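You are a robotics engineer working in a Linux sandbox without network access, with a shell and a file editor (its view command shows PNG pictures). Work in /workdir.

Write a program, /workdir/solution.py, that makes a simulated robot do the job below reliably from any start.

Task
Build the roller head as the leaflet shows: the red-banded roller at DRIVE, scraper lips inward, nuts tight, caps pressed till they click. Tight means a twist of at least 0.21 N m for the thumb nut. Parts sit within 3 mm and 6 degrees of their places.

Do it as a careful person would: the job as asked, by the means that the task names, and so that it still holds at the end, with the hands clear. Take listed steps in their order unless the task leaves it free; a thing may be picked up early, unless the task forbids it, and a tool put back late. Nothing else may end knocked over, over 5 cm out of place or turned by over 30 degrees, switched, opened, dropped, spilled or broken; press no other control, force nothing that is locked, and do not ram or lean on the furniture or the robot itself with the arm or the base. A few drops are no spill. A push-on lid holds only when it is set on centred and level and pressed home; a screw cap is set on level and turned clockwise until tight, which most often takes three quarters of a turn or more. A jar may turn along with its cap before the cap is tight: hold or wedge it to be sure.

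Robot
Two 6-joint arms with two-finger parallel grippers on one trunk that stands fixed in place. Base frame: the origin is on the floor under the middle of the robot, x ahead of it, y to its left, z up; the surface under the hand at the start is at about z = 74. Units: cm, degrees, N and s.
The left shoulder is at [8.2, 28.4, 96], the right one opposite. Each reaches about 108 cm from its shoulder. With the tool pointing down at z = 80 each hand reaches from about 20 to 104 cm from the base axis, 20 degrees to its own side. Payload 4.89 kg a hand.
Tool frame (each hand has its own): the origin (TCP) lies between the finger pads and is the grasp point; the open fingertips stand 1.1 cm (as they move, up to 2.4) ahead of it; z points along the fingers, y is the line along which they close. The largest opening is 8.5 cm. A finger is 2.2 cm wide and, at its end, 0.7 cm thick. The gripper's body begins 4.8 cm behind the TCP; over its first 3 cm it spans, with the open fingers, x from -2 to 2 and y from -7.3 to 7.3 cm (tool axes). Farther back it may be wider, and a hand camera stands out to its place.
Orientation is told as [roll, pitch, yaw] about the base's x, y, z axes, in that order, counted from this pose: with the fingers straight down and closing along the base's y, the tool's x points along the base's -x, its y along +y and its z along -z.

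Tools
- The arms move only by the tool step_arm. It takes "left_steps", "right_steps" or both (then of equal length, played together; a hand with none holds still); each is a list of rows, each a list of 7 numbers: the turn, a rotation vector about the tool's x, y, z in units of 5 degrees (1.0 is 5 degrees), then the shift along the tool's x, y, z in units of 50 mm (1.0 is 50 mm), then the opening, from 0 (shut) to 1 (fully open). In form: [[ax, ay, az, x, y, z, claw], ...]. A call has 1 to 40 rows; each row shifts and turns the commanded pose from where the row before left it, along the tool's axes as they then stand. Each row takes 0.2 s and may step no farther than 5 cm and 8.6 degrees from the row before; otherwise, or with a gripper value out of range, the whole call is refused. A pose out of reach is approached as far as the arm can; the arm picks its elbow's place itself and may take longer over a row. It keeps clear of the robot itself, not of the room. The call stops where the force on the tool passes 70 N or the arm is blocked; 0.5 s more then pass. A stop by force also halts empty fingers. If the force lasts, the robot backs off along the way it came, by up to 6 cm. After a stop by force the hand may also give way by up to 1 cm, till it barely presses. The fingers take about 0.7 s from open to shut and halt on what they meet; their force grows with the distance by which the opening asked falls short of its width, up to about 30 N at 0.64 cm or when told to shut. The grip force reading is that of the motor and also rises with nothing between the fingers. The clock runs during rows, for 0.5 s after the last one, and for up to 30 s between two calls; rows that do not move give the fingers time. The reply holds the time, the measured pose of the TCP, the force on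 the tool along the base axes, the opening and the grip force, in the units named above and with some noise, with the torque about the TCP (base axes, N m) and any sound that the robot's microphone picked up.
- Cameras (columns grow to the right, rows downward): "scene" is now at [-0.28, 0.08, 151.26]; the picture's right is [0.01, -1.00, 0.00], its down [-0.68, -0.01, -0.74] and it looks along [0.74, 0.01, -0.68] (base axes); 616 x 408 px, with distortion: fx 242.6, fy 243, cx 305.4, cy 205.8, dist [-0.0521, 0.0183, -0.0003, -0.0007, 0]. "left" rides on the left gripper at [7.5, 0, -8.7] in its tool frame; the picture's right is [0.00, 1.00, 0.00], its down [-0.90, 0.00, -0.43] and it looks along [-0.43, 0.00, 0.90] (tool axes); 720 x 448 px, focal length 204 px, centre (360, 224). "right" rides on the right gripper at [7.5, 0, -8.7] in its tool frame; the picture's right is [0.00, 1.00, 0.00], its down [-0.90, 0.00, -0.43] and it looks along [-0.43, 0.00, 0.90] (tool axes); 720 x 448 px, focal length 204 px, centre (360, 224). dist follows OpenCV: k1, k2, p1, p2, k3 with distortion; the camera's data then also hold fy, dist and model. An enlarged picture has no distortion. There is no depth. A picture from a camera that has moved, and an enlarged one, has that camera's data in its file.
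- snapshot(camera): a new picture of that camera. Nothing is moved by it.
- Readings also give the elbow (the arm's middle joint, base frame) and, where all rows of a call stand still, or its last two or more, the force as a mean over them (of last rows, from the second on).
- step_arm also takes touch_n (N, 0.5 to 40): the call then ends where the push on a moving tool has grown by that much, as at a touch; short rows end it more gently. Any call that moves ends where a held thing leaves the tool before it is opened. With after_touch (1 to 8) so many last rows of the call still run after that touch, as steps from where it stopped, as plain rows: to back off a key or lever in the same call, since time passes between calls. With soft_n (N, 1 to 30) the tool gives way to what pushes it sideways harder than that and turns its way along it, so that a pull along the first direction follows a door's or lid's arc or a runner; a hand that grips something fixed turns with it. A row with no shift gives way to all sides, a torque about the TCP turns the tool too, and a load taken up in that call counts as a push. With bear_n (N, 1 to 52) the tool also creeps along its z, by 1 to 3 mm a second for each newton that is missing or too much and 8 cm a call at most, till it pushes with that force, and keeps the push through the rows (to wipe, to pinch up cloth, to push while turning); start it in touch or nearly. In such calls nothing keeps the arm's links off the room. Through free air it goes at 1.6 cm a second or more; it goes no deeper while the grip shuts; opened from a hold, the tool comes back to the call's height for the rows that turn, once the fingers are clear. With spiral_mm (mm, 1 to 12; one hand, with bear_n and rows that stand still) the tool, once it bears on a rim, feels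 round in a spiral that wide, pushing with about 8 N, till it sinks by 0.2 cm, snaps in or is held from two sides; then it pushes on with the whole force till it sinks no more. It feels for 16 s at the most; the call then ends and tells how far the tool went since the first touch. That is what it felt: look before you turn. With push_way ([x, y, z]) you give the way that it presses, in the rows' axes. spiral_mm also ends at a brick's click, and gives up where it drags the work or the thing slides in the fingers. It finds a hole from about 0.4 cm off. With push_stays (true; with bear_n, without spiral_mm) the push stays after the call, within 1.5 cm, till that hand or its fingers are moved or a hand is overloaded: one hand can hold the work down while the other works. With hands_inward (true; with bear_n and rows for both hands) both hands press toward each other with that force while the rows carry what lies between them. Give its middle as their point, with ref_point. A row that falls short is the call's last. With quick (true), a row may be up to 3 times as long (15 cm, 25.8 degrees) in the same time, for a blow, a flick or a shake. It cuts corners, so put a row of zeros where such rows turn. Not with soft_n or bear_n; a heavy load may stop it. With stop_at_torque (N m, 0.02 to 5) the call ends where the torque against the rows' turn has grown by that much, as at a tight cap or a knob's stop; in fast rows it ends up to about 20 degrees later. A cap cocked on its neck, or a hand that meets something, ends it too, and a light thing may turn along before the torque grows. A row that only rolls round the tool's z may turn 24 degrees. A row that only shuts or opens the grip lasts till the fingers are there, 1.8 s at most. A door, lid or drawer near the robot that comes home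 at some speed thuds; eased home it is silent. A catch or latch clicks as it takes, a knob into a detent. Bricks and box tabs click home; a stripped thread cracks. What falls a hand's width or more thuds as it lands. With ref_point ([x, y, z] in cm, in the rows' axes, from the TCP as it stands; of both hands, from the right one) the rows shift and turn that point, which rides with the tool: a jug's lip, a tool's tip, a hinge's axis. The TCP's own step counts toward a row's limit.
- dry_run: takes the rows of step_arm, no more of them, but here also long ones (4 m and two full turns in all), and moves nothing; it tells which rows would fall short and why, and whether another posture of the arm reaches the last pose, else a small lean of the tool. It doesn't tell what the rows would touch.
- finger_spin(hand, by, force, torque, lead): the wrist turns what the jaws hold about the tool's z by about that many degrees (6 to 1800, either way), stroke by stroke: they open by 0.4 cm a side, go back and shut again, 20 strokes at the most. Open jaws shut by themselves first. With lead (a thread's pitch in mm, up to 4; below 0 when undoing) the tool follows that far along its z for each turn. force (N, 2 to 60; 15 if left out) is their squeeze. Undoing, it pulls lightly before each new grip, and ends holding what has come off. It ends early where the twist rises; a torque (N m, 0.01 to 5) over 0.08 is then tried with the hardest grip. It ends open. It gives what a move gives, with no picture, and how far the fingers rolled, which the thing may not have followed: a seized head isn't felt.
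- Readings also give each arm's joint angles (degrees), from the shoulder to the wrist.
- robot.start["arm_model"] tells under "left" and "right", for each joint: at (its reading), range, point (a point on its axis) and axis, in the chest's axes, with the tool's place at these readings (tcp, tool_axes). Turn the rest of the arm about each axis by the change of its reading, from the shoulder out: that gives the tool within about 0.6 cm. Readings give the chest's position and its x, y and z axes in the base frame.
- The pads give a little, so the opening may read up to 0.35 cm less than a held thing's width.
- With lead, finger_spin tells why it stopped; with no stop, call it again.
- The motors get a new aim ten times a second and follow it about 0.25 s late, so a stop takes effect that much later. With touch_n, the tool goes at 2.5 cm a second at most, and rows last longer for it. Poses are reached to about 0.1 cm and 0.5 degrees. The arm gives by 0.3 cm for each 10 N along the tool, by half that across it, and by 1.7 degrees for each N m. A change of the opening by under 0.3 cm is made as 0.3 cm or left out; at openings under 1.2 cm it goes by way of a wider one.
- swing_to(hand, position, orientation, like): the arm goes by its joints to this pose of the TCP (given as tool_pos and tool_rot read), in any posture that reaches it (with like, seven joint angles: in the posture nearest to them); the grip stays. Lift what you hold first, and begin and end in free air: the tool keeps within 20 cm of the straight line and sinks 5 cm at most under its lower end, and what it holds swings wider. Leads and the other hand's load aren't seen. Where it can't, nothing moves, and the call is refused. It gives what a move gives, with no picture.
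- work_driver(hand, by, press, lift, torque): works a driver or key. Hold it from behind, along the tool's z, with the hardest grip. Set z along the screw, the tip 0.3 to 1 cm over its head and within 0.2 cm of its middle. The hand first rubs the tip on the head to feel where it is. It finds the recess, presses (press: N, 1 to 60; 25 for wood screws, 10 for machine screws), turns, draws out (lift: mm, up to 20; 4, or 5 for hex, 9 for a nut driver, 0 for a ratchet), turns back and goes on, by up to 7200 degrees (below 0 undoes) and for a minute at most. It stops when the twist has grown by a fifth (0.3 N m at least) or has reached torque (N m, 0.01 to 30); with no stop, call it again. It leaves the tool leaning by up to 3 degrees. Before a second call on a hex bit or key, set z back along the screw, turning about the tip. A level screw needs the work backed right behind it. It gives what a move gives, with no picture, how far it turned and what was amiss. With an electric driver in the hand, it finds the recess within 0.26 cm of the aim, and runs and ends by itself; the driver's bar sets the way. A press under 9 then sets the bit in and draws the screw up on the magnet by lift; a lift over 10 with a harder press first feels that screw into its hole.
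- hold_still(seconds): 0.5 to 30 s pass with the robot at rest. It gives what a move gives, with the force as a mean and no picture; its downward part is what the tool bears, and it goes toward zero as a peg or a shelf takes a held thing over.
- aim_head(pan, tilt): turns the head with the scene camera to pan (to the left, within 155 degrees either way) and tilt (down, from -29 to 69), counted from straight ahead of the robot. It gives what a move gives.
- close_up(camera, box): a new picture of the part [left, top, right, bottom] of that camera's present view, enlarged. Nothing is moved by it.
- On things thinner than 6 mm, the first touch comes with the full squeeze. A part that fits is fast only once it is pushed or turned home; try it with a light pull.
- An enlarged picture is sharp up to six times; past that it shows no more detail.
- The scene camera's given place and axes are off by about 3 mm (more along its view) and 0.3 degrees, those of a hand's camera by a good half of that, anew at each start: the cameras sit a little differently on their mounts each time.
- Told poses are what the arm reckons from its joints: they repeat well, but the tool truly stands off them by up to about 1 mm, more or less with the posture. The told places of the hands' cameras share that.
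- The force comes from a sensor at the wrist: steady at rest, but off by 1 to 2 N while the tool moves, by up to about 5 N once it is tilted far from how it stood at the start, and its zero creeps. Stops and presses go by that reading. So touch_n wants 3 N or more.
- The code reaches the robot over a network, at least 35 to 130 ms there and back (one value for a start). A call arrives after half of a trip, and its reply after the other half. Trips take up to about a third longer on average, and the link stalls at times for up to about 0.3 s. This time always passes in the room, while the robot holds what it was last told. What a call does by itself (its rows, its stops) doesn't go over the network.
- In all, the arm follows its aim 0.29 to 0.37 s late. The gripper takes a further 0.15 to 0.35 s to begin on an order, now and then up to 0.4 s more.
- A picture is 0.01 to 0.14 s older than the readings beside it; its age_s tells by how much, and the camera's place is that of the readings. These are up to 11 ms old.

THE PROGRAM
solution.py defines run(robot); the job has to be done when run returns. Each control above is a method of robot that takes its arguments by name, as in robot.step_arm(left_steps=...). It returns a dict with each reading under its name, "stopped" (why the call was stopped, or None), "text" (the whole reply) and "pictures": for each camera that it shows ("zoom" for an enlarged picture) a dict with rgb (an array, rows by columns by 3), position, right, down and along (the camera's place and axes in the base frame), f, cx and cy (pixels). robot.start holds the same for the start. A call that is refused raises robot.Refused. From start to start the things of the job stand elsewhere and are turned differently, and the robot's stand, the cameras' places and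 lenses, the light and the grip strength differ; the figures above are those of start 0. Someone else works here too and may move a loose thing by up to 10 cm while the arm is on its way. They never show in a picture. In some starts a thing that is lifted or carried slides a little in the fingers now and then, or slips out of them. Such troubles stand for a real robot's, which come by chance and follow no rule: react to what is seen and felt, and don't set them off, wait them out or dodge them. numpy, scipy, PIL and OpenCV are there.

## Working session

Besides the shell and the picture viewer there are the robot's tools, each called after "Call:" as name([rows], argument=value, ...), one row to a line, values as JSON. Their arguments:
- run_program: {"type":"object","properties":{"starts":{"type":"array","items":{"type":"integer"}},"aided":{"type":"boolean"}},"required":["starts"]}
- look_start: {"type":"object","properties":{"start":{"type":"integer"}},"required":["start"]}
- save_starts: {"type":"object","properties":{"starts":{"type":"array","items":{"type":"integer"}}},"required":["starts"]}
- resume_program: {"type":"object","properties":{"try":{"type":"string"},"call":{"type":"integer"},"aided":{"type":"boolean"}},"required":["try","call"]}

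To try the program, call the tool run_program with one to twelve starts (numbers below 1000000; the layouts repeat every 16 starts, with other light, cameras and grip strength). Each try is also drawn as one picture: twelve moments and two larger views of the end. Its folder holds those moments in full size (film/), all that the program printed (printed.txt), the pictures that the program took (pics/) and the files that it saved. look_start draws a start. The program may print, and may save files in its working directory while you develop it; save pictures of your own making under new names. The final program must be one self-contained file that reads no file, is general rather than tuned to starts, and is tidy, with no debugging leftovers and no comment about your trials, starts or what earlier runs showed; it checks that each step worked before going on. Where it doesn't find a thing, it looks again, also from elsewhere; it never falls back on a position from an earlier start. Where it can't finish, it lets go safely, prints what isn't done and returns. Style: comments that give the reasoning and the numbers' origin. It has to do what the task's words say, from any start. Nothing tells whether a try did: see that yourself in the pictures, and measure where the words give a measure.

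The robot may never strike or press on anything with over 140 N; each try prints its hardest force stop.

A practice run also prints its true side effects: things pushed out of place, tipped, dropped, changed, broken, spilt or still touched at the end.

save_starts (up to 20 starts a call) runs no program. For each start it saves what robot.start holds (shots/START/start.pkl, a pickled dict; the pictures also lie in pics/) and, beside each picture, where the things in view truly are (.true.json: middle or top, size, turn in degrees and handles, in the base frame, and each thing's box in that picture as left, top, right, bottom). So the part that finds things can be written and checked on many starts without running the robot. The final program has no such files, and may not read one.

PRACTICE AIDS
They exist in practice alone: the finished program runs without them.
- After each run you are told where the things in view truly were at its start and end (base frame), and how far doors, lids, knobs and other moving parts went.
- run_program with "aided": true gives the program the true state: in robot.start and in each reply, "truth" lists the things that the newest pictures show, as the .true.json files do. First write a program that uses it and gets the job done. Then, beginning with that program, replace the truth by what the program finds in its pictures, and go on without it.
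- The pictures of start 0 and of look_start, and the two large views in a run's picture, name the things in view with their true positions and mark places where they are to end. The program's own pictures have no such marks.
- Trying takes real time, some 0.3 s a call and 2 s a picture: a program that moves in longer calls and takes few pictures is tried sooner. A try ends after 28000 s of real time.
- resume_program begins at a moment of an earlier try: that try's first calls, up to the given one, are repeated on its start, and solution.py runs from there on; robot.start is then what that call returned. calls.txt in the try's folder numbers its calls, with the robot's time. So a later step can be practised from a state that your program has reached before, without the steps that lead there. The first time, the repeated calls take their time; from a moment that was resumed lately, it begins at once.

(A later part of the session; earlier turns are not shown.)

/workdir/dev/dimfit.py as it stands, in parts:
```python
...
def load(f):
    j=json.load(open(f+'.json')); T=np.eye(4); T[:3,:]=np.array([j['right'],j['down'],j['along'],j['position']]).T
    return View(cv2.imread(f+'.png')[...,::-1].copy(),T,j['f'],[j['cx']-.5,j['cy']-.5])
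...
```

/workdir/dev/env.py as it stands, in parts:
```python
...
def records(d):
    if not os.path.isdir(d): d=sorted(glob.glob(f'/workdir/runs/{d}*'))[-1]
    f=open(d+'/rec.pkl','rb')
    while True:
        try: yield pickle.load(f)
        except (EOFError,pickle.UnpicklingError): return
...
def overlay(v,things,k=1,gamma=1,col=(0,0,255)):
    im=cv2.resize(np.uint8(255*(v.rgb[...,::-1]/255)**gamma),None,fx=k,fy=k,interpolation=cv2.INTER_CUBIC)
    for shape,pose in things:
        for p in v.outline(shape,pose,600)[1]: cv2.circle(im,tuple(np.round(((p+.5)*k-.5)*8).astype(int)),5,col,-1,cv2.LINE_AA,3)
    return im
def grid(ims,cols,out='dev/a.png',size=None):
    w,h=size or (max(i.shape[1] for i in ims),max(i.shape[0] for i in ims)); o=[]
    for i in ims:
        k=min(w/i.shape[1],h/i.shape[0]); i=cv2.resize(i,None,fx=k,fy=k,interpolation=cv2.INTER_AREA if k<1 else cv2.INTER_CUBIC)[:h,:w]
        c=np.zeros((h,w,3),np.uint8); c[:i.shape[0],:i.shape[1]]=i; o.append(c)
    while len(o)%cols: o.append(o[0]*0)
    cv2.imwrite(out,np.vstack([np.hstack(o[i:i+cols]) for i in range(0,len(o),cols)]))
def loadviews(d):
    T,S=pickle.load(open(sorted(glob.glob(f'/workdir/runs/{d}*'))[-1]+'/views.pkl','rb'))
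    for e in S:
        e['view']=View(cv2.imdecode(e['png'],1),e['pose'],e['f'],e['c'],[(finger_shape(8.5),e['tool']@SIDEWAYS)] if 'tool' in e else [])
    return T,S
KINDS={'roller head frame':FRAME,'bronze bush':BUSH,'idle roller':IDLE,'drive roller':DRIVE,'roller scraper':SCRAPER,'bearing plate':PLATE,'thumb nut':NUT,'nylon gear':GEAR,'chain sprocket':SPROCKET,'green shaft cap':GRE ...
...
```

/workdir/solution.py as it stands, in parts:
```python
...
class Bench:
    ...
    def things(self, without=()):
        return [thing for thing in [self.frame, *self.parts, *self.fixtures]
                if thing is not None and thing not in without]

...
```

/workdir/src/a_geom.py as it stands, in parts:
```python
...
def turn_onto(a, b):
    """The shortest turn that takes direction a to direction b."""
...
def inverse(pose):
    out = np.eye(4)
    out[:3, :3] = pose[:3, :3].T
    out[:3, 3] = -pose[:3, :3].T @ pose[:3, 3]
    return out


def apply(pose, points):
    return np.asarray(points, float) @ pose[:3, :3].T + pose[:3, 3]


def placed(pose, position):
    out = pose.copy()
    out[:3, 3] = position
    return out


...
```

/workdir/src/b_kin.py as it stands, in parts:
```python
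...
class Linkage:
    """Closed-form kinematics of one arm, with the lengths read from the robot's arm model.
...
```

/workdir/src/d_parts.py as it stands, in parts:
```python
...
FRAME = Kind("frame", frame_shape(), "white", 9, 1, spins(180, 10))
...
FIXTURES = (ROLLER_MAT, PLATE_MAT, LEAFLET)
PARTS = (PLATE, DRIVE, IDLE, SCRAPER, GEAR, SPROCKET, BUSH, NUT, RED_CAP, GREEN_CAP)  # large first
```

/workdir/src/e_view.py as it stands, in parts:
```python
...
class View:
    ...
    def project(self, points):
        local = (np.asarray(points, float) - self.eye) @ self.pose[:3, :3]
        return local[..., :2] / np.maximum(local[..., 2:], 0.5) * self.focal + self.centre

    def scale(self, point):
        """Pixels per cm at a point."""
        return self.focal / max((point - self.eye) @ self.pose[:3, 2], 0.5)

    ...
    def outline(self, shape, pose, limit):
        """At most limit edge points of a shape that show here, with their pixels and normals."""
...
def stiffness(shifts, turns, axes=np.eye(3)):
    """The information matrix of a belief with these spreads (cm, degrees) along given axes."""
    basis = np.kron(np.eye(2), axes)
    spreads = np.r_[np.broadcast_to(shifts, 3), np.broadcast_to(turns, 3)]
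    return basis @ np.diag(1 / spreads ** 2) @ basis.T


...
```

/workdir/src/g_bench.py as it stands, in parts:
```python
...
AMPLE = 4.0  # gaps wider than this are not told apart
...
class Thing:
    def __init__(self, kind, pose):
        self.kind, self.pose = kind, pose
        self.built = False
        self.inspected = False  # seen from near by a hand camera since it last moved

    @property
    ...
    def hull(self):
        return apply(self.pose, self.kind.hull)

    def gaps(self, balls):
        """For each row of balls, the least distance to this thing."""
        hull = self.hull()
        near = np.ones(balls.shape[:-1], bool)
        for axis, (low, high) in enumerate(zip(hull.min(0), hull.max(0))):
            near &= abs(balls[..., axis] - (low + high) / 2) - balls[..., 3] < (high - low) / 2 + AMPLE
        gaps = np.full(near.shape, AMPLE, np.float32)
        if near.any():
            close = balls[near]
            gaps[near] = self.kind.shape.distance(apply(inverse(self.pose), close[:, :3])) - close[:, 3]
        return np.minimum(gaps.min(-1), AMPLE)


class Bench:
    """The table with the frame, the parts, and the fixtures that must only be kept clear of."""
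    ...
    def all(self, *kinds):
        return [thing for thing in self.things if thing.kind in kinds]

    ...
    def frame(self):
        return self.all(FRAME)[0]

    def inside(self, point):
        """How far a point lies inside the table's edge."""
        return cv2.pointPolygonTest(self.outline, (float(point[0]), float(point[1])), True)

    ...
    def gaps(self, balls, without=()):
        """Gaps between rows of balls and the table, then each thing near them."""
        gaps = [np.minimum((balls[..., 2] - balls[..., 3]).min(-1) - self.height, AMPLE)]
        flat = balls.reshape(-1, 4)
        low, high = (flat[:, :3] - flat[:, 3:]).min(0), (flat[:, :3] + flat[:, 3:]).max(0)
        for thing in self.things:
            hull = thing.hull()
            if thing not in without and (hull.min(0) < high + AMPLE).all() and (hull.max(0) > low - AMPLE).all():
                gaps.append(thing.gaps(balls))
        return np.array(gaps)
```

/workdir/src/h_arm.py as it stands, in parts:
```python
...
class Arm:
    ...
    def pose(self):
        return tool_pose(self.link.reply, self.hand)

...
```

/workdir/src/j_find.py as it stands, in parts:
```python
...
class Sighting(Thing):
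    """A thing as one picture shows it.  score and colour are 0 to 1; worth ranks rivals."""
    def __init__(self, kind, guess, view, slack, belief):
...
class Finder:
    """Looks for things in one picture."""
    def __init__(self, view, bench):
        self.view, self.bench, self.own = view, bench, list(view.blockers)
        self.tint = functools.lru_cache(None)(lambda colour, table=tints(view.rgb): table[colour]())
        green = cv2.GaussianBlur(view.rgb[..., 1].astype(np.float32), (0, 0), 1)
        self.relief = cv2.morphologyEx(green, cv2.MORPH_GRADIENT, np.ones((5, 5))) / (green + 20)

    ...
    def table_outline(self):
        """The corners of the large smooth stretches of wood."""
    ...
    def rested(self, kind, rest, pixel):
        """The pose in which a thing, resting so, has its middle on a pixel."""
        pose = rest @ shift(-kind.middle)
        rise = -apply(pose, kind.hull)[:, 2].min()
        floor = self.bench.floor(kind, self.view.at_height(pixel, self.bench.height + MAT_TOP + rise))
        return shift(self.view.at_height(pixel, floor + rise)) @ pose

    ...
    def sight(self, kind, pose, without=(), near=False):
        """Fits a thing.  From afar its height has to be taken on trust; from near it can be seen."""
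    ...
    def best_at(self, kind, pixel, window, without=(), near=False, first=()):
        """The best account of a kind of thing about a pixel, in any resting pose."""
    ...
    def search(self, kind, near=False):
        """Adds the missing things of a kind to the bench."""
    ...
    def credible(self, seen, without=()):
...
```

```bash
cd /workdir && cat src/j_find.py dev/rec.py dev/env.py dev/tf.py dev/x1.py
```

```text
# ---------------------------------------------------------------------------
# Finding things: colour proposes places, and the edges of the models decide
# ---------------------------------------------------------------------------

def ramp(value, none, full):
    return np.clip((value - none) / (full - none), 0, 1)


def tints(rgb):
    """For each colour of the kit, how well every pixel shows it (0 to 1).

    The light's colour cancels when all is taken relative to the wooden top.  The bounds
    enclose the values measured on each kind of part.
    """
    red, green, blue = cv2.split(np.log(cv2.GaussianBlur(rgb.astype(np.float32), (0, 0), 1) + 6))
    u, v, light = red - green, blue - green, green
    wood = (abs(u - 0.22) < 0.12) & (abs(v + 0.32) < 0.16) & (light > 4)
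    usual = [np.median(value[wood]) for value in (u, v, light)] if wood.mean() > 0.02 else (0.21, -0.31, 5)
    u, v, light = u - np.float32(usual[0]), v - np.float32(usual[1]), light - np.float32(usual[2])
    grey = ramp(np.hypot(u + 0.2, v - 0.31), 0.2, 0.12)
    return {"wood": lambda: ramp(np.hypot(u, v), 0.16, 0.1),
            "purple": lambda: ramp(np.hypot(u + 0.09, v - 0.62), 0.2, 0.12),
            "white": lambda: grey * ramp(light, -0.7, -0.35),
            "grey": lambda: grey * ramp(light, 0.55, 0.2),
            "black": lambda: grey * ramp(light, 0.2, -0.2),
            "bronze": lambda: ramp(v, -0.1, -0.22) * ramp(u, -0.45, -0.3),
            "cream": lambda: ramp(u + 0.4 * v, -0.02, -0.07) * ramp(np.hypot(u, v), 0.36, 0.28)
            * ramp(v, 0.28, 0.2),
            "blue": lambda: ramp(u, -0.25, -0.4) * ramp(v, 0.45, 0.6),
            "green": lambda: ramp(u, -0.4, -0.55) * ramp(v, 0.3, 0.15),
            "red": lambda: ramp(u, 0.3, 0.5) * ramp(v, -0.1, 0.05)}


def paint(mask, view, thing, value):
    """Fills a thing's silhouette."""
    for solid in thing.kind.shape.solids + thing.kind.shape.bulk:
        corners = np.concatenate([np.c_[solid.outline(), np.full(len(solid.outline()), z)]
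                                  for z in (solid.low, solid.high)])
        pixels = np.clip(view.project(apply(thing.pose, corners)), -9000, 9000)
        cv2.fillConvexPoly(mask, cv2.convexHull(np.round(pixels).astype(np.int32)), value)


class Sighting(Thing):
    """A thing as one picture shows it.  score and colour are 0 to 1; worth ranks rivals."""

    def __init__(self, kind, guess, view, slack, belief):
        fit = Fit(kind.shape, guess, [view], slack, belief)
        if kind.twins and fit.score > 0.25:
            poses = [fit.pose] + [fit.pose @ twin for twin in kind.twins]
            # A twin that would have to stand on its head in the table is no rival.
            floor = apply(fit.pose, kind.hull)[:, 2].min() - 1
            best = max((pose for pose in poses if apply(pose, kind.hull)[:, 2].min() > floor),
                       key=lambda pose: view.agreement(kind.shape, pose))
            if best is not fit.pose:
                fit = Fit(kind.shape, best, [view], 2 / view.scale(best[:3, 3]), belief)
        super().__init__(kind, fit.pose)
        self.score, self.share, self.information = fit.score, fit.share, fit.information
        self.worth, self.colour = view.agreement(kind.shape, fit.pose), 1.0

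    def __repr__(self):  # DEV
        return f"{self.kind.name} {self.middle} tilt {self.tilt:.0f} yaw {bearing(self.pose[:3, 0]):.0f} score {self.score:.2f} share {self.share:.2f} colour {self.colour:.2f} worth {self.worth:.1f}"  # DEV


class Finder:
    """Looks for things in one picture."""

    def __init__(self, view, bench):
        self.view, self.bench, self.own = view, bench, list(view.blockers)
        self.tint = functools.lru_cache(None)(lambda colour, table=tints(view.rgb): table[colour]())
        green = cv2.GaussianBlur(view.rgb[..., 1].astype(np.float32), (0, 0), 1)
        self.relief = cv2.morphologyEx(green, cv2.MORPH_GRADIENT, np.ones((5, 5))) / (green + 20)

    def piece(self, point, radius, without=(), scale=np.inf):
        """A piece of the picture that knows what may stand in the way of that point."""
        piece, sight = self.view.around(point, radius, scale), unit(point - self.view.eye)
        piece.blockers = self.own + [
            (thing.kind.shape, thing.pose) for thing in self.bench.things
            if thing not in without and thing.kind not in FIXTURES
            and np.linalg.norm(np.cross(thing.middle - point, sight)) < radius + thing.kind.radius]
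        return piece

    def table_outline(self):
        """The corners of the large smooth stretches of wood."""
        smooth = np.uint8((self.tint("wood") > 0.5) & (self.relief < 0.16))
        _, labels, stats, _ = cv2.connectedComponentsWithStats(
            cv2.morphologyEx(smooth, cv2.MORPH_OPEN, np.ones((9, 9), np.uint8)))
        areas = stats[1:, cv2.CC_STAT_AREA]
        large = np.isin(labels, 1 + np.flatnonzero(areas > 0.1 * areas.sum()))
        hull = cv2.convexHull(cv2.findNonZero(np.uint8(large)))
        return self.view.at_height(hull[:, 0], self.bench.height)[:, :2].astype(np.float32)

    def spots(self, kind):
        """Pixels at the middle of patches of a kind's colour that nothing known accounts for."""
        view, bench = self.view, self.bench
        free = np.zeros(view.rgb.shape[:2], np.uint8)
        top = np.concatenate([np.c_[bench.outline, np.full(len(bench.outline), bench.height + rise)]
                              for rise in (0, 1.5)])
        top = top[(top - view.eye) @ view.pose[:3, 2] > 0]
        cv2.fillConvexPoly(free, cv2.convexHull(np.clip(view.project(top), -9000, 9000).astype(np.int32)), 1)
        for thing in bench.things:
            if thing.kind.colour != "purple" or kind.colour == "purple":  # anything can lie on a mat
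                paint(free, view, thing, 0)
        patch = self.tint(kind.colour) * free
        if kind is GEAR:  # hardly paler than the wood, but toothed
            patch *= ramp(self.relief, 0.08, 0.2)
        size = kind.blob * view.scale(view.at_height(view.size / 2, bench.height))
        step = max(1, int(size / 8))
        patch = cv2.resize(patch, None, fx=1 / step, fy=1 / step, interpolation=cv2.INTER_AREA)
        inner, outer = (cv2.GaussianBlur(patch, (0, 0), width * size / step, borderType=cv2.BORDER_CONSTANT)
                        for width in (0.3, 0.5 * kind.radius / kind.blob + 0.5))
        patch = inner - outer
        for _ in range(kind.count + 7):
            _, height, _, peak = cv2.minMaxLoc(patch)
            if height < 0.06:
                return
            yield (np.array(peak) + 0.5) * step
            cv2.circle(patch, peak, int((0.75 * size + 0.25 * size * kind.radius / kind.blob) / step), 0, -1)

    def rested(self, kind, rest, pixel):
        """The pose in which a thing, resting so, has its middle on a pixel."""
        pose = rest @ shift(-kind.middle)
        rise = -apply(pose, kind.hull)[:, 2].min()
        floor = self.bench.floor(kind, self.view.at_height(pixel, self.bench.height + MAT_TOP + rise))
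        return shift(self.view.at_height(pixel, floor + rise)) @ pose

    def match(self, kind, poses, window, without=()):
        """Slides each pose over the picture by up to window cm; the best place for each, best first."""
        point = np.mean([apply(pose, kind.middle) for pose in poses], 0)
        piece = self.piece(point, kind.radius + window, without, 30 / kind.radius)
        reach = int(window * piece.scale(point)) + 1
        gx, gy = piece.slopes(0)
        xx, xy, yy = (gx * gx).sum(-1), (gx * gy).sum(-1), (gy * gy).sum(-1)
        layers = []
        for angle in np.radians(np.arange(0, 180, 15)):
            across = xx * np.cos(angle) ** 2 + xy * np.sin(2 * angle) + yy * np.sin(angle) ** 2
            power = np.maximum(across - 4 * (xx + yy - across), 0).astype(np.float32)
            layers.append(cv2.blur(cv2.dilate(power / (power + 3), np.ones((2, 2))), (2, 2), anchor=(0, 0)))
        grid = np.stack(np.meshgrid(*map(np.arange, piece.size)), -1)
        layers.append(sample(self.tint(kind.colour), self.view.project(piece.eye + piece.rays(grid)))[..., 0])
        windows = np.lib.stride_tricks.sliding_window_view(
            np.pad(layers, ((0, 0), (reach, reach), (reach, reach))), (2 * reach + 1,) * 2, (1, 2))
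        found = []
        for pose in poses:
            _, pixels, normals, share = piece.outline(kind.shape, pose, 150)
            if share < 0.3 or len(pixels) < 15:
                continue
            bins = np.round(np.degrees(np.arctan2(normals[:, 1], normals[:, 0])) / 15).astype(int) % 12
            edges = windows[(bins, *np.round(pixels).astype(int).T[::-1])].mean(0)
            core = np.clip(np.round(piece.project(apply(pose, kind.core))), 0, piece.size - 1).astype(int)
            scores = edges * (0.4 + windows[(-1, *core.T[::-1])].mean(0))
            middle, best = apply(pose, kind.middle), cv2.minMaxLoc(scores)
            moved = piece.at_height(piece.project(middle) + best[3] - reach, middle[2])
            found.append((best[1], shift(moved - middle) @ pose))
        return [pose for _, pose in sorted(found, key=lambda pair: -pair[0])]

    def sight(self, kind, pose, without=(), near=False):
        """Fits a thing.  From afar its height has to be taken on trust; from near it can be seen."""
        piece = self.piece(apply(pose, kind.middle), kind.radius + 1, without)
        level = kind in FIXTURES or kind is FRAME
        belief = stiffness([1.5, 1.5, 0.1 if level or not near else 0.6], [0.3, 0.3, 8] if level else 8)
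        seen = Sighting(kind, pose, piece, 0.06 * kind.radius + 0.05, belief)
        core = apply(seen.pose, kind.core)
        core = core[piece.shows(core)] if piece.shows(core).sum() > 5 else core
        seen.colour = sample(self.tint(kind.colour), self.view.project(core)).mean()
        return seen

    def best_at(self, kind, pixel, window, without=(), near=False, first=()):
        """The best account of a kind of thing about a pixel, in any resting pose."""
        poses = self.match(kind, [*first, *(self.rested(kind, rest, pixel) for rest in kind.rests)],
                           window, without)
        chosen = []
        # A shape looks a little different where it has slid to, so the best are slid again.
        for pose in poses and self.match(kind, poses[:10], window / 2, without):
            if len(chosen) < 3 and all(angle_between(pose[:3, 2], other[:3, 2]) > 40
                                       or kind.radius > 4 and gap(pose, other)[1] > 25 for other in chosen):
                chosen.append(pose)
        return max((self.sight(kind, pose, without, near) for pose in chosen),
                   key=lambda seen: seen.worth, default=None)

    def search(self, kind, near=False):
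        """Adds the missing things of a kind to the bench."""
        missing = kind.count - len(self.bench.all(kind))
        found = []
        for spot in self.spots(kind) if missing > 0 else ():
            seen = self.best_at(kind, spot, 0.6 * kind.blob + 0.2 * kind.radius, near=near)
            LOG("   ", seen)
            if seen and self.credible(seen):
                found.append(seen)
        for seen in sorted(found, key=lambda seen: -seen.worth):
            if len(self.bench.all(kind)) < kind.count and self.credible(seen):
                self.bench.things.append(seen)

    def credible(self, seen, without=()):
        core = np.c_[apply(seen.pose, seen.kind.core), np.zeros(len(seen.kind.core))]
        others = [thing for thing in self.bench.things if thing not in without and thing.kind not in FIXTURES]
        clash = any((thing.gaps(core[:, None]) < 0).mean() > 0.2 for thing in others)
        # The leaflet shows pictures of the parts, and nothing of the kit lies behind it.
        printed = any(leaflet.kind.shape.hides(apply(inverse(leaflet.pose), seen.middle[None]),
                                               apply(inverse(leaflet.pose), self.view.eye))[0]
                      for leaflet in self.bench.all(LEAFLET))
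        return (seen.score > 0.42 and seen.colour > 0.3 and seen.share > 0.3 and not clash
                and not printed and self.bench.inside(seen.middle) > -1)




# ==== development wrapper: records every call for offline replay ====
import pickle as _pk, time as _tm, traceback as _tb, builtins as _bi
class _Rec:
    def __init__(s, robot):
        s._r = robot; s.start = robot.start; s.Refused = robot.Refused; s.f = open('rec.pkl', 'wb'); s.n = 0; s.t = 0
        s._put('start', {}, robot.start)
    def _put(s, name, kw, r):
        q = dict(r); q['pictures'] = {k: {**p, 'rgb': cv2.imencode('.png', p['rgb'])[1]} for k, p in r.get('pictures', {}).items()}
        _pk.dump((name, kw, q), s.f); s.f.flush()
    def __getattr__(s, name):
        def f(**kw):
            s.n += 1
            r = getattr(s._r, name)(**kw); s._put(name, kw, r); s.t = r.get('t', s.t); return r
        return f
_log = None; _rec = None
def LOG(*a):
    print(f"[{_rec.n} t{_rec.t:.0f} c{_tm.process_time():.0f}]", *a, file=_log, flush=True)
_main = run
def run(robot):
    global _log, _rec
    np.set_printoptions(precision=2, suppress=True, linewidth=200)
    _log = open('log.txt', 'w'); _rec = _Rec(robot)
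    try: _main(_rec)
    except Exception:
        LOG(_tb.format_exc()); print('CRASH', _tb.format_exc()[-400:])
    LOG('end')
import glob,pickle,json,sys,time,os
import numpy as np
np.set_printoptions(precision=2, suppress=True, linewidth=200)
def LOG(*a): print(*a)
for _f in sorted(glob.glob('/workdir/src/*.py')): exec(compile(open(_f).read(),_f,'exec'))
def records(d):
    if not os.path.isdir(d): d=sorted(glob.glob(f'/workdir/runs/{d}*'))[-1]
    f=open(d+'/rec.pkl','rb')
    while True:
        try: yield pickle.load(f)
        except (EOFError,pickle.UnpicklingError): return
def decoded(r): return {**r,'pictures':{k:{**p,'rgb':cv2.imdecode(p['rgb'],1)} for k,p in r['pictures'].items()}}
def overlay(v,things,k=1,gamma=1,col=(0,0,255)):
    im=cv2.resize(np.uint8(255*(v.rgb[...,::-1]/255)**gamma),None,fx=k,fy=k,interpolation=cv2.INTER_CUBIC)
    for shape,pose in things:
        for p in v.outline(shape,pose,600)[1]: cv2.circle(im,tuple(np.round(((p+.5)*k-.5)*8).astype(int)),5,col,-1,cv2.LINE_AA,3)
    return im
def grid(ims,cols,out='dev/a.png',size=None):
    w,h=size or (max(i.shape[1] for i in ims),max(i.shape[0] for i in ims)); o=[]
    for i in ims:
        k=min(w/i.shape[1],h/i.shape[0]); i=cv2.resize(i,None,fx=k,fy=k,interpolation=cv2.INTER_AREA if k<1 else cv2.INTER_CUBIC)[:h,:w]
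        c=np.zeros((h,w,3),np.uint8); c[:i.shape[0],:i.shape[1]]=i; o.append(c)
    while len(o)%cols: o.append(o[0]*0)
    cv2.imwrite(out,np.vstack([np.hstack(o[i:i+cols]) for i in range(0,len(o),cols)]))
def loadviews(d):
    T,S=pickle.load(open(sorted(glob.glob(f'/workdir/runs/{d}*'))[-1]+'/views.pkl','rb'))
    for e in S:
        e['view']=View(cv2.imdecode(e['png'],1),e['pose'],e['f'],e['c'],[(finger_shape(8.5),e['tool']@SIDEWAYS)] if 'tool' in e else [])
    return T,S
KINDS={'roller head frame':FRAME,'bronze bush':BUSH,'idle roller':IDLE,'drive roller':DRIVE,'roller scraper':SCRAPER,'bearing plate':PLATE,'thumb nut':NUT,'nylon gear':GEAR,'chain sprocket':SPROCKET,'green shaft cap':GREEN_CAP,'red shaft cap':RED_CAP}
def truepose(t):
    k=KINDS[t['name']]; R=turn(Z,t['yaw']); c=(k.hull.min(0)+k.hull.max(0))/2
    return shift(t['centre'])@R@shift(-c)
exec(open('dev/env.py').read())
VERB=len(sys.argv)>1 and sys.argv[1]=='v'
def LOG(*a):
    if VERB: print(*a)
ims=[]
for d in sorted(glob.glob('runs/00[89]*')):
    if len(sys.argv)>2 and d[-2:] not in sys.argv[2:]: continue
    T,S=loadviews(d[5:]); v=S[0]['view']; b=Bench(); t0=time.time()
    f=Finder(v,b); b.outline=f.table_outline()
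    for k in (*FIXTURES,FRAME,*PARTS): f.search(k)
    out=[]
    for t in b.things:
        if t.kind in FIXTURES: continue
        c=apply(t.pose,(t.kind.hull.min(0)+t.kind.hull.max(0))/2); m=[q for q in T if KINDS[q['name']] is t.kind]
        q=min(m,key=lambda q:np.linalg.norm(q['centre']-c),default=None)
        if q and (np.linalg.norm(q['centre']-c)>1.6 or abs(q['tilt']-t.tilt)>12): out.append(f"{t.kind.name} {c.round(1)} tilt {t.tilt:.0f} vs {q['centre']} {q['tilt']}")
    print(d[-2:],f'{time.time()-t0:.1f}s','missing',[k.name for k in (*FIXTURES,FRAME,*PARTS) if len(b.all(k))<k.count],out)
    im=overlay(v,[(t.kind.shape,t.pose) for t in b.things]); cv2.polylines(im,[v.project(np.c_[b.outline,0*b.outline[:,0]+74]).astype(np.int32)],True,(0,255,0)); ims.append(im)
grid(ims[:3],1,size=(1900,620))
def keep(store,tag,v,**kw):
    store.append(dict(tag=tag,png=cv2.imencode('.png',np.uint8(np.clip(v.rgb,0,255)))[1],pose=v.pose,f=v.focal,c=v.centre,**kw))
def run(robot):
    link=Link(robot); bench=Bench(); arms={h:Arm(link,h,bench) for h in HANDS}; S=[]
    for a in arms.values(): a.park()
    head=Head(link)
    v=head.look([(x,y,z) for x,z in((54,74),(112,92)) for y in(-68,68)]); keep(S,'scene',v,truth=link.reply.get('truth'))
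    T=robot.start['truth']; f=[t for t in T if 'frame' in t['name']][0]
    F=placed(turn(Z,f['yaw']),[*f['centre'][:2],74]); bench.frame=Thing(FRAME,F)
    for h,a in arms.items():
        out=unit((F[:3,3]-a.linkage.base)*[1,1,0]); yaw=bearing(out)
        P=F[:3,3]-out*8; P[2]=98; 
        while not a.reaches(placed(DOWN,P+out*1.5)): P=P-out
        for roll in (-150,-50,50,150):
            a.travel(placed(turn(Z,yaw+roll)@DOWN,P))
            keep(S,'cal',a.look(bench.frame.hull()),hand=h,tool=a.pose,aim=a.aim,truth=link.reply.get('truth'))
            LOG(h,roll,difference(a.pose,a.aim))
        for dy in (12,36):
          for x in (70,84):
            P=np.array([x,dy*a.linkage.side,98.])
            a.travel(placed(turn(Z,bearing(P-a.linkage.base))@turn(Y,-10)@DOWN,P))
            c=P*[1,1,0]+[4,0,74]
            keep(S,'wide',a.look([c+[-10,-14,0],c+[10,14,0]]),hand=h,tool=a.pose,aim=a.aim,truth=link.reply.get('truth'))
            LOG(h,x,dy,difference(a.pose,a.aim))
        a.park()
    import pickle; pickle.dump((T,S),open('views.pkl','wb'))
```

View /workdir/start0/pics/000_scene.png

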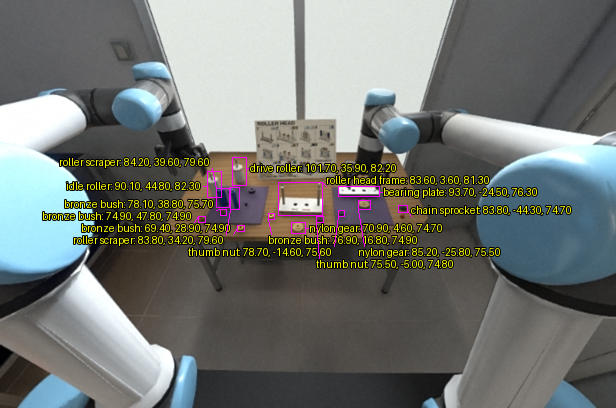

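```bash
cd /workdir && python dev/tf.py n 29 22 30 2>&1 | tail -5
```

```text
22 9.8s missing [] ['bush [108.4  30.2  75.3] tilt 90 vs [110.3, 30.4, 74.9] 0']
29 9.2s missing ['roller mat', 'plate mat'] ['plate [103.8 -23.   74.6] tilt 4 vs [102.0, -22.3, 76.3] 0']
30 8.4s missing [] []
```

View /workdir/dev/a.png

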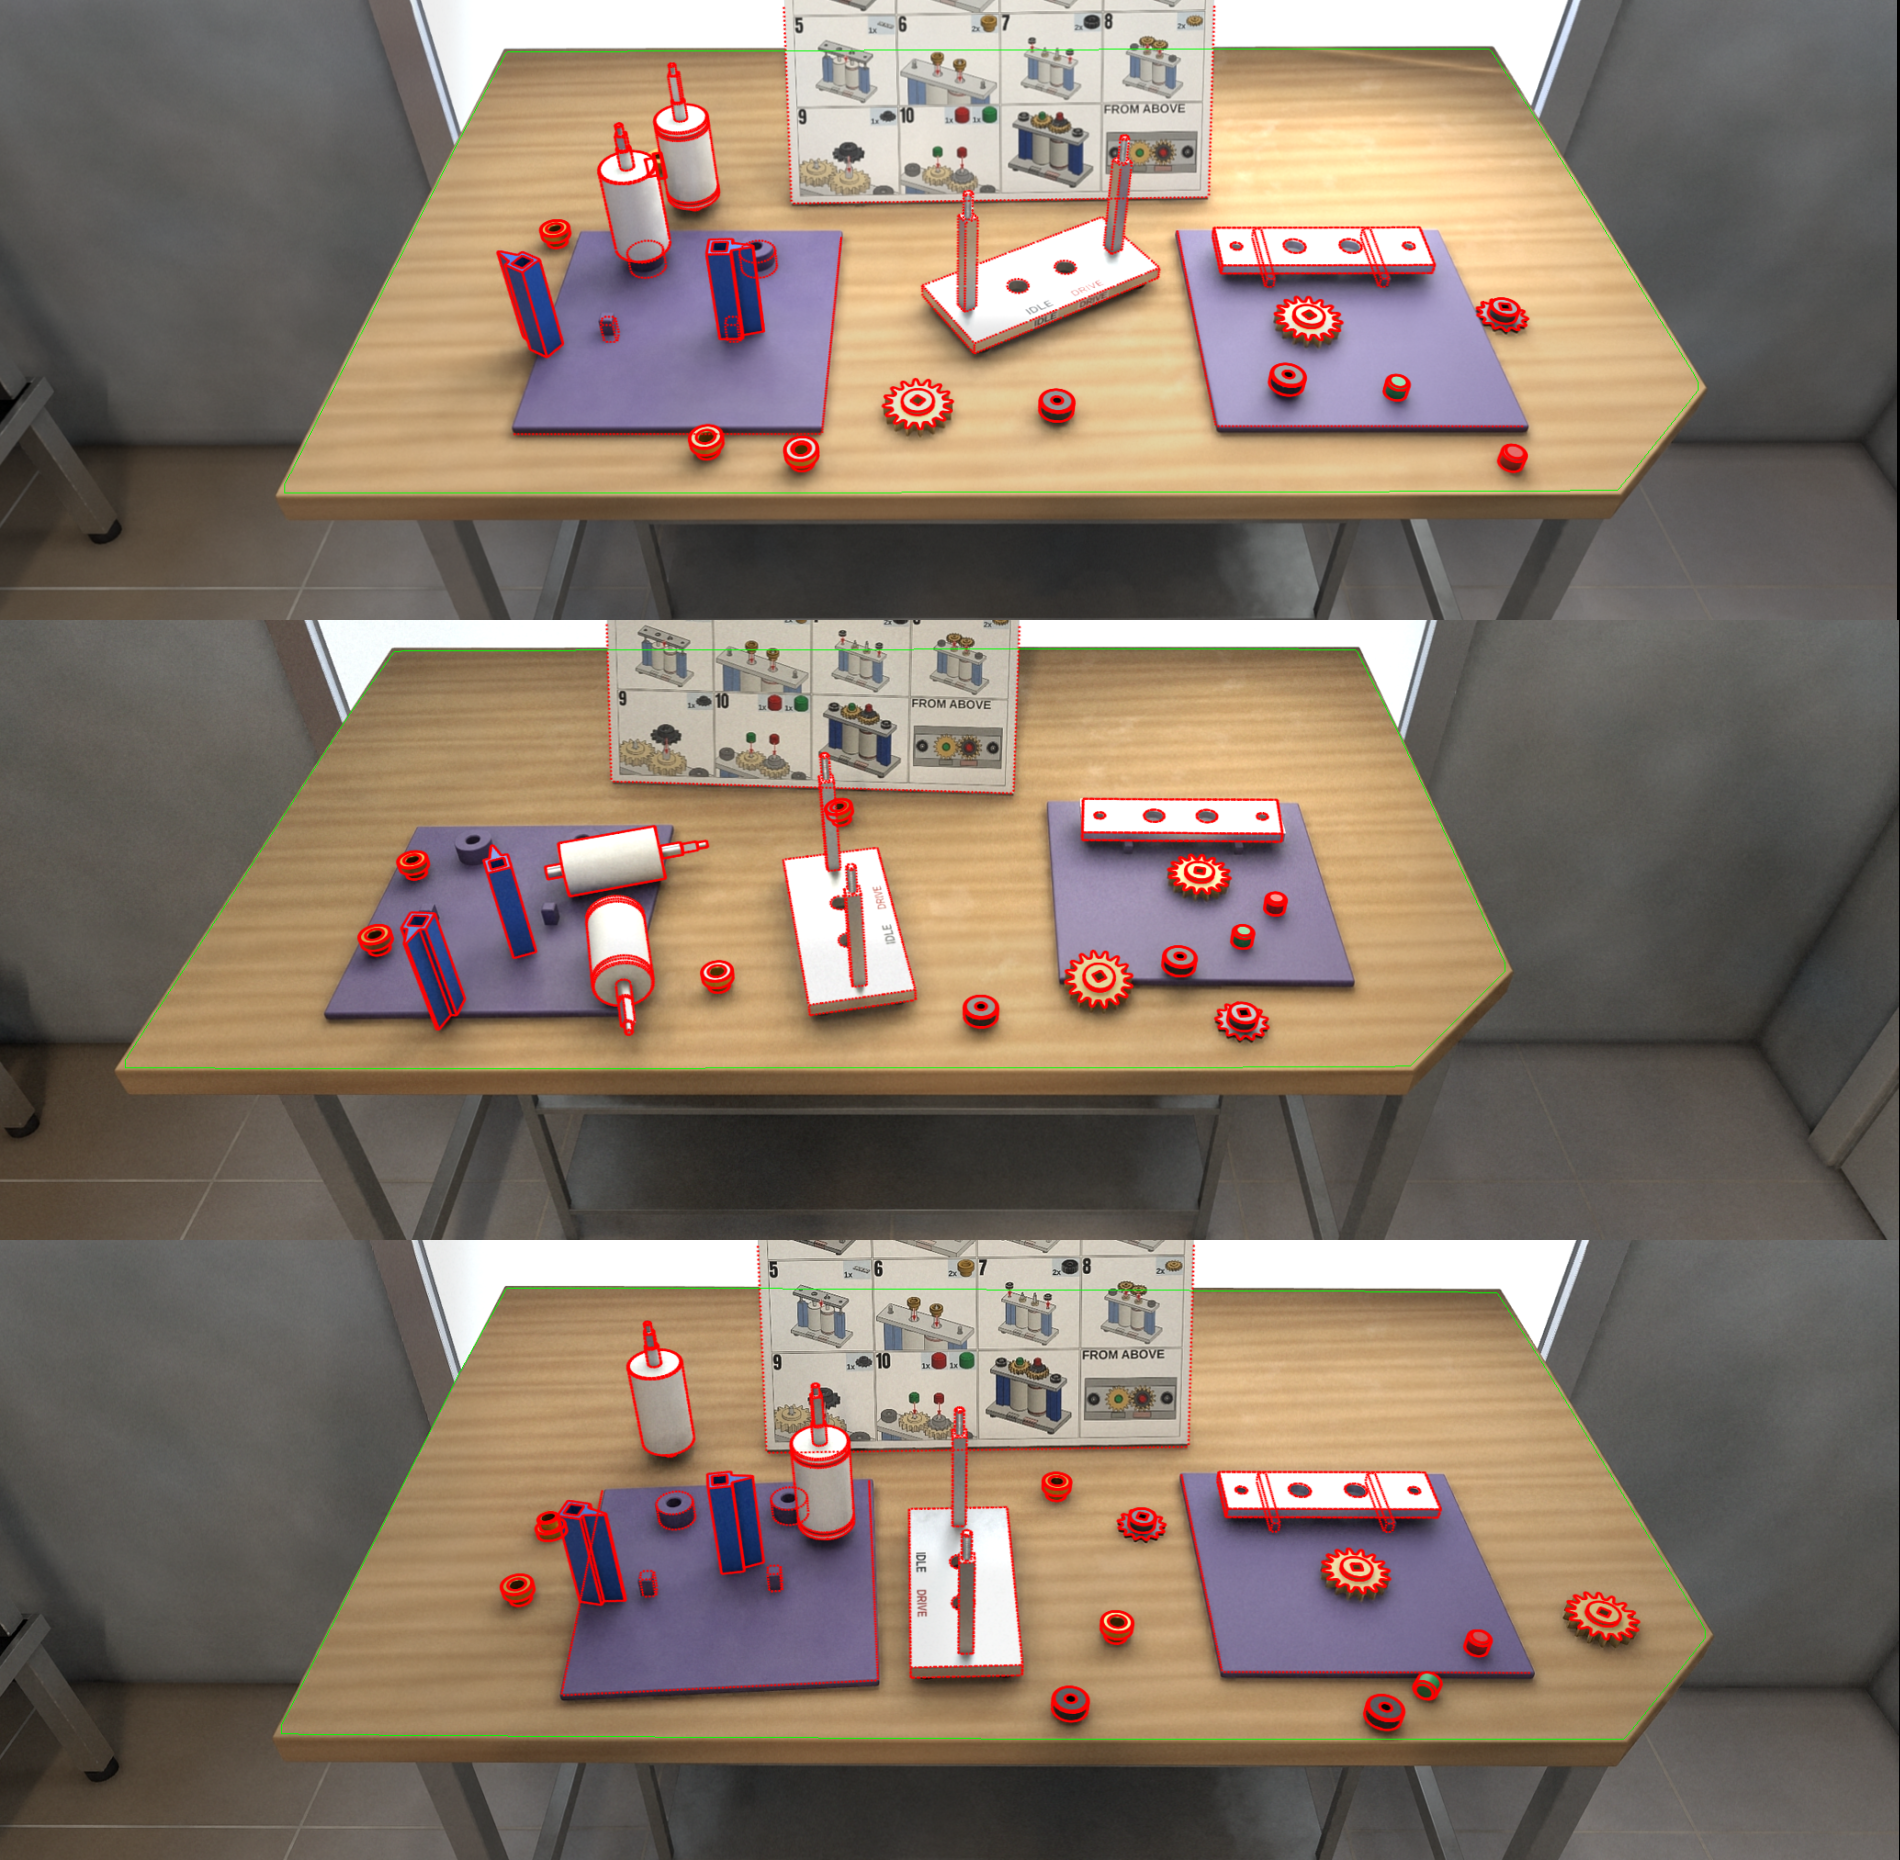

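```bash
cd /workdir && python - <<'E'
exec(open('dev/env.py').read())
st=pickle.load(open('shots/0/start.pkl','rb'))
print(Linkage('left',st).limits.T, Linkage('left',st).__dict__)
for n,kw,r in list(records('009_start30'))[:3]: print(n,{k:v for k,v in kw.items() if 'steps' not in k},r.keys(),r['text'][-900:] if n!='start' else '')
E
```

```text
[[-170.  -95.    2.  -66. -170. -175.]
 [ 170.  112.  164.  273.  170.  175.]] {'side': 1.0, 'base': array([ 5.98, 42.  , 96.02]), 'upper': np.float64(42.505099240619415), 'fore': np.float64(39.19358801655049), 'offset': np.float64(-13.405017414051322), 'wrist': np.float64(10.004077667958397), 'tool': np.float64(24.209889947528264), 'limits': array([[-170.,  170.],
       [ -95.,  112.],
       [   2.,  164.],
       [ -66.,  273.],
       [-170.,  170.],
       [-175.,  175.]])}
start {} dict_keys(['stopped', 'text', 't', 'left_tool_pos', 'left_tool_rot', 'left_contact_force', 'left_ft_torque', 'left_opening', 'left_grip_force', 'left_joint angles', 'left_elbow', 'right_tool_pos', 'right_tool_rot', 'right_contact_force', 'right_ft_torque', 'right_opening', 'right_grip_force', 'right_joint angles', 'right_elbow', 'chest position', 'chest axes', 'head pan, tilt', 'truth', 'pictures', 'arm_model']) 
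step_arm {} dict_keys(['stopped', 'text', 't', 'left_tool_pos', 'left_tool_rot', 'left_contact_force', 'left_mean force', 'left_ft_torque', 'left_opening', 'left_grip_force', 'left_joint angles', 'left_elbow', 'right_tool_pos', 'right_tool_rot', 'right_contact_force', 'right_mean force', 'right_ft_torque', 'right_opening', 'right_grip_force', 'right_joint angles', 'right_elbow', "left joints allow a turn about the tool's z of", 'chest position', 'chest axes', 'head pan, tilt', 'truth', 'pictures']) t: 3.1
left_tool_pos: [42.03, 55.96, 104.03]
left_tool_rot: [0.0, 0.0, 0.0]
left_contact_force: [1.0, -0.3, -0.9]
left_mean force: [0.09, 0.2, -0.96]
left_ft_torque: [0.05, 0.13, 0.01]
left_opening: 8.53
left_grip_force: 0.0
left_joint angles: [-41.5, -16.4, 0.0, 119.0, 102.6, 90.0, -41.5]
left_elbow: [-2.5, 33.51, 136.81]
right_tool_pos: [63.07, -29.1, 108.84]
right_tool_rot: [0.0, 0.0, 0.0]
right_contact_force: [0.1, -0.3, 0.1]
right_mean force: [-0.3, -0.5, 0.34]
right_ft_torque: [0.05, 0.02, -0.03]
right_opening: 8.53
right_grip_force: 0.0
right_joint angles: [-0.5, 10.9, 0.0, 86.0, 96.9, 90.0, -0.5]
right_elbow: [14.1, -41.4, 137.72]
left joints allow a turn about the tool's z of: [130.0, -210.0]
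chest position: [0.0, 0.01, 95.98]
chest axes: [[1.0, 0.0, 0.0], [0.0, 1.0, 0.0], [0.0, 0.0, 1.0]]
head pan, tilt: [-8.9, 41.9]
step_arm {} dict_keys(['stopped', 'text', 't', 'left_tool_pos', 'left_tool_rot', 'left_contact_force', 'left_mean force', 'left_ft_torque', 'left_opening', 'left_grip_force', 'left_joint angles', 'left_elbow', 'right_tool_pos', 'right_tool_rot', 'right_contact_force', 'right_mean force', 'right_ft_torque', 'right_opening', 'right_grip_force', 'right_joint angles', 'right_elbow', "right joints allow a turn about the tool's z of", 'chest position', 'chest axes', 'head pan, tilt', 'truth', 'pictures']) t: 6.2
left_tool_pos: [42.01, 56.01, 104.02]
left_tool_rot: [0.0, 0.0, 0.0]
left_contact_force: [0.6, -0.5, -0.6]
left_mean force: [0.49, -0.45, -0.55]
left_ft_torque: [0.08, 0.09, 0.01]
left_opening: 8.53
left_grip_force: 0.0
left_joint angles: [-41.5, -16.4, 0.0, 119.0, 102.6, 90.0, -41.5]
left_elbow: [-2.5, 33.51, 136.81]
right_tool_pos: [42.08, -56.02, 104.0]
right_tool_rot: [0.0, 0.0, 0.0]
right_contact_force: [-0.1, 0.1, 0.4]
right_mean force: [-0.56, -0.35, 0.01]
right_ft_torque: [-0.01, 0.0, -0.03]
right_opening: 8.53
right_grip_force: 0.0
right_joint angles: [-41.5, -16.3, 0.0, 119.0, 102.6, 90.0, -41.5]
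right_elbow: [-2.51, -33.61, 136.79]
right joints allow a turn about the tool's z of: [210.0, -130.0]
chest position: [0.0, 0.01, 95.98]
chest axes: [[1.0, 0.0, 0.0], [0.0, 1.0, 0.0], [0.0, 0.0, 1.0]]
head pan, tilt: [-8.9, 41.9]
```

```bash
cd /workdir && python - <<'E'
import re
p='src/j_find.py'; s=open(p).read()
s=s.replace('''        return (seen.score > 0.42 and seen.colour > 0.3 and seen.share > 0.3 and not clash
                and not printed and self.bench.inside(seen.middle) > -1)

''','''        enough = 0.2 if seen.kind.colour == "purple" else 0.42  # the mats' rounded edges are soft
        return (seen.score > enough and seen.colour > 0.3 and seen.share > 0.3 and not clash
                and not printed and self.bench.inside(seen.middle) > -1)

    def sees(self, thing):
        piece = self.piece(thing.middle, thing.kind.radius + 1, [thing])
        return piece.outline(thing.kind.shape, thing.pose, 100)[3] > 0.6 and piece.scale(thing.middle) > 9

    def review(self, thing, near):
        """Corrects a thing's pose, or strikes it off if it is not where it should show."""
        kind, alone = thing.kind, [thing]
        seen = self.sight(kind, thing.pose, alone, near)
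        if not (thing.inspected and self.credible(seen, alone)):
            other = self.best_at(kind, self.view.project(thing.middle), 1.5, alone, near, [thing.pose])
            seen = other if other and other.worth > seen.worth else seen
        LOG("    review", seen, "moved", seen.middle - thing.middle)
        if not self.credible(seen, alone):
            self.bench.things.remove(thing)
        elif near or not thing.inspected or np.linalg.norm(seen.middle - thing.middle) > 1.5:
            thing.pose, thing.inspected = seen.pose, near

    def update(self, near):
        """Brings the loose parts on the bench into line with this picture."""
        for kind in PARTS:
            for thing in self.bench.all(kind):
                if thing.loose and self.sees(thing):
                    self.review(thing, near)
        for kind in PARTS:
            self.search(kind, near)

''')
s=s.replace('''                self.bench.things.append(seen)
''','''                self.bench.things.append(Thing(kind, seen.pose, near))
''')
open(p,'w').write(s)
p='src/g_bench.py'; s=open(p).read()
s=s.replace('''    def __init__(self, kind, pose):
        self.kind, self.pose = kind, pose
        self.built = False
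        self.inspected = False  # seen from near by a hand camera since it last moved
''','''    def __init__(self, kind, pose, inspected=False):
        self.kind, self.pose = kind, pose
        self.inspected = inspected  # seen from near by a hand camera since it last moved
        self.built = self.held = False

    @property
    def loose(self):
        return self.kind in PARTS and not self.built and not self.held

    @property
    def margin(self):
        """The berth that it is given: its place may be off, and what is tall topples at a touch."""
        if self.built or self.kind is FRAME:
            return 0.0
        tall = self.loose and np.ptp(self.hull()[:, 2]) > 8
        return (0.1 if self.inspected or self.kind in FIXTURES else 0.5) + 0.6 * tall
''')
s=s.replace('''        return np.minimum(gaps.min(-1), AMPLE)
''','''        return np.minimum(gaps.min(-1), AMPLE)
''')
s=s.replace('''                gaps.append(thing.gaps(balls))
        return np.array(gaps)
''','''                gaps.append(thing.gaps(balls) - thing.margin)
        return np.array(gaps)

    def move_frame(self, pose):
        """Takes a better pose for the frame; all that is built goes along."""
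        change = pose @ inverse(self.frame.pose)
        for thing in self.things:
            if thing.built or thing.kind is FRAME:
                thing.pose = change @ thing.pose
''')
open(p,'w').write(s)
E
cat > dev/th.py <<'E'
exec(open('dev/env.py').read())
VERB=len(sys.argv)>1 and sys.argv[1]=='v'
def LOG(*a):
    if VERB: print(*a)
ims=[]
for d in sorted(glob.glob('runs/00[89]*')):
    if len(sys.argv)>2 and d[-2:] not in sys.argv[2:]: continue
    T,S=loadviews(d[5:]); v=S[0]['view']; b=Bench(); t0=time.time()
    f=Finder(v,b); b.outline=f.table_outline()
    for k in (*FIXTURES,FRAME,*PARTS): f.search(k)
    t1=time.time()
    for e in S:
        if e['tag']!='wide': continue
        n=set(map(id,b.things))
        Finder(e['view'],b).update(True)
        if n!=set(map(id,b.things)): print('   changed',e['hand'],e['tool'][:3,3],len(n),len(b.things))
        ims.append(overlay(e['view'],[(t.kind.shape,t.pose) for t in b.things if t.kind not in FIXTURES]))
    out=[];err=[]
    for t in b.things:
        if t.kind in FIXTURES: continue
        c=apply(t.pose,(t.kind.hull.min(0)+t.kind.hull.max(0))/2); m=[q for q in T if KINDS[q['name']] is t.kind]
        q=min(m,key=lambda q:np.linalg.norm(q['centre']-c),default=None)
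        if q and t.inspected and np.linalg.norm(q['centre']-c)<3: err.append(c-q['centre'])
        if q and t.inspected and (np.linalg.norm(q['centre']-c)>.6 or abs(q['tilt']-t.tilt)>4): out.append(f"{t.kind.name} {c.round(1)} tilt {t.tilt:.0f} vs {q['centre']} {q['tilt']}")
    print(d[-2:],f'{t1-t0:.1f}s {time.time()-t1:.1f}s','missing',[k.name for k in (*FIXTURES,FRAME,*PARTS) if len(b.all(k))<k.count],len(err),np.std(err,0),out)
grid(ims[:8],2,size=(720,448))
E
python dev/th.py n 2>&1 | tail -50
```

```text
18 8.8s 2.5s missing [] 13 [0.19 0.07 0.37] ['bush [64.4 33.1 74.3] tilt 3 vs [64.2, 32.9, 74.9] 0', 'nut [ 62.3 -22.6  75.9] tilt 21 vs [62.6, -22.7, 74.8] 0']
17 8.2s 2.7s missing [] 14 [0.18 0.05 0.29] ['scraper [80.4 22.6 79. ] tilt 1 vs [80.0, 22.6, 79.6] 0', 'bush [84.  18.5 75.1] tilt 9 vs [83.8, 18.6, 75.7] 0']
19 8.1s 3.1s missing [] 14 [0.13 0.14 0.28] ['bush [76.6  5.9 75.1] tilt 3 vs [76.2, 5.5, 75.7] 0', 'bush [64.3 -0.9 74.8] tilt 4 vs [64.3, -1.0, 74.9] 0', 'bush [80.3 32.2 74.7] tilt 6 vs [80.3, 32.2, 74.9] 0']
21 8.7s 2.4s missing ['bush'] 11 [0.13 0.12 0.28] ['bush [67.8 19.  74.4] tilt 8 vs [67.4, 19.2, 74.9] 0']
22 9.1s 3.1s missing [] 11 [0.08 0.06 0.17] []
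23 10.1s 2.8s missing [] 12 [0.18 0.19 0.33] ['bush [96.1  4.1 74.3] tilt 1 vs [96.0, 3.4, 74.9] 0', 'nut [68.1 -9.9 75.3] tilt 3 vs [68.5, -10.1, 74.8] 0']
   changed left [84.05 35.98 97.98] 19 20
27 9.7s 3.9s missing [] 13 [0.07 0.14 0.2 ] []
28 10.4s 2.5s missing [] 10 [0.21 0.09 0.22] []
29 10.7s 4.4s missing [] 12 [0.15 0.1  0.17] []
30 9.7s 3.4s missing [] 14 [0.16 0.06 0.33] ['sprocket [ 91.8 -17.1  74. ] tilt 1 vs [91.5, -17.2, 74.7] 0', 'bush [ 77.4 -13.5  74.2] tilt 7 vs [77.2, -13.5, 74.9] 0', 'bush [96.5 -9.4 74.4] tilt 0 vs [96.2, -9.6, 74.9] 0']
31 9.5s 3.3s missing [] 13 [0.15 0.18 0.34] ['gear [ 86.1 -39.2  76. ] tilt 0 vs [86.0, -39.5, 75.5] 0', 'bush [97.3 -5.  74.8] tilt 3 vs [96.8, -5.4, 74.9] 0', 'nut [ 76.5 -19.   75.4] tilt 2 vs [76.4, -19.2, 74.8] 0', 'nut [ 68.7 -25.2  75.6] tilt 1 vs [68.7, -25.2, 74.8] 0']
```

```bash
cd /workdir && python - <<'E'
p='src/j_find.py'; s=open(p).read()
a=s.index('    def sight(self'); b=s.index('        core = apply(seen.pose, kind.core)')
s=s[:a]+'''    def sight(self, kind, pose, without=(), near=False):
        """Fits a thing.  It is taken to rest flat on its floor unless the picture says otherwise."""
        piece, slack = self.piece(apply(pose, kind.middle), kind.radius + 1, without), 0.06 * kind.radius + 0.05
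        resting, leaning = stiffness([1.5, 1.5, 0.06], [0.3, 0.3, 8]), stiffness([1.5, 1.5, 0.5 if near else 0.1], 8)
        seen = Sighting(kind, pose, piece, slack, leaning if kind in PARTS else resting)
        if kind in PARTS and seen.score > 0.25:
            axis = seen.pose[:3, 2]
            flat = turn_onto(axis, axis * [0, 0, 1] if abs(axis[2]) > 0.7 else axis * [1, 1, 0]) @ seen.pose
            flat = self.rested(kind, placed(flat, 0), self.view.project(seen.middle))
            rival = Sighting(kind, flat, piece, slack / 2, resting)
            seen = rival if rival.worth > seen.worth - 0.1 * abs(seen.worth) else seen
'''+s[b:]
open(p,'w').write(s)
E
python dev/th.py n 2>&1 | tail -50
```

```text
18 11.2s 4.1s missing [] 13 [0.15 0.09 0.05] []
17 11.9s 4.5s missing [] 14 [0.14 0.06 0.15] ['scraper [80.4 22.6 79. ] tilt 1 vs [80.0, 22.6, 79.6] 0']
19 12.3s 5.5s missing [] 14 [0.05 0.05 0.14] ['bush [80.3 32.1 74.6] tilt 4 vs [80.3, 32.2, 74.9] 0']
21 10.9s 3.5s missing ['bush'] 11 [0.05 0.05 0.04] []
22 10.4s 3.5s missing [] 11 [0.07 0.08 0.04] []
23 10.3s 3.2s missing [] 12 [0.13 0.13 0.09] []
   changed left [84.05 35.98 97.98] 19 20
27 10.6s 4.4s missing [] 13 [0.06 0.16 0.07] []
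28 10.1s 2.7s missing [] 10 [0.18 0.06 0.14] []
29 10.6s 5.6s missing [] 12 [0.12 0.08 0.09] []
30 10.4s 4.5s missing [] 14 [0.12 0.06 0.24] ['sprocket [ 91.8 -17.1  74. ] tilt 1 vs [91.5, -17.2, 74.7] 0', 'bush [ 77.4 -13.5  74.3] tilt 7 vs [77.2, -13.5, 74.9] 0']
31 11.5s 4.2s missing [] 13 [0.11 0.19 0.27] ['nut [ 68.7 -25.2  75.6] tilt 1 vs [68.7, -25.2, 74.8] 0']
```

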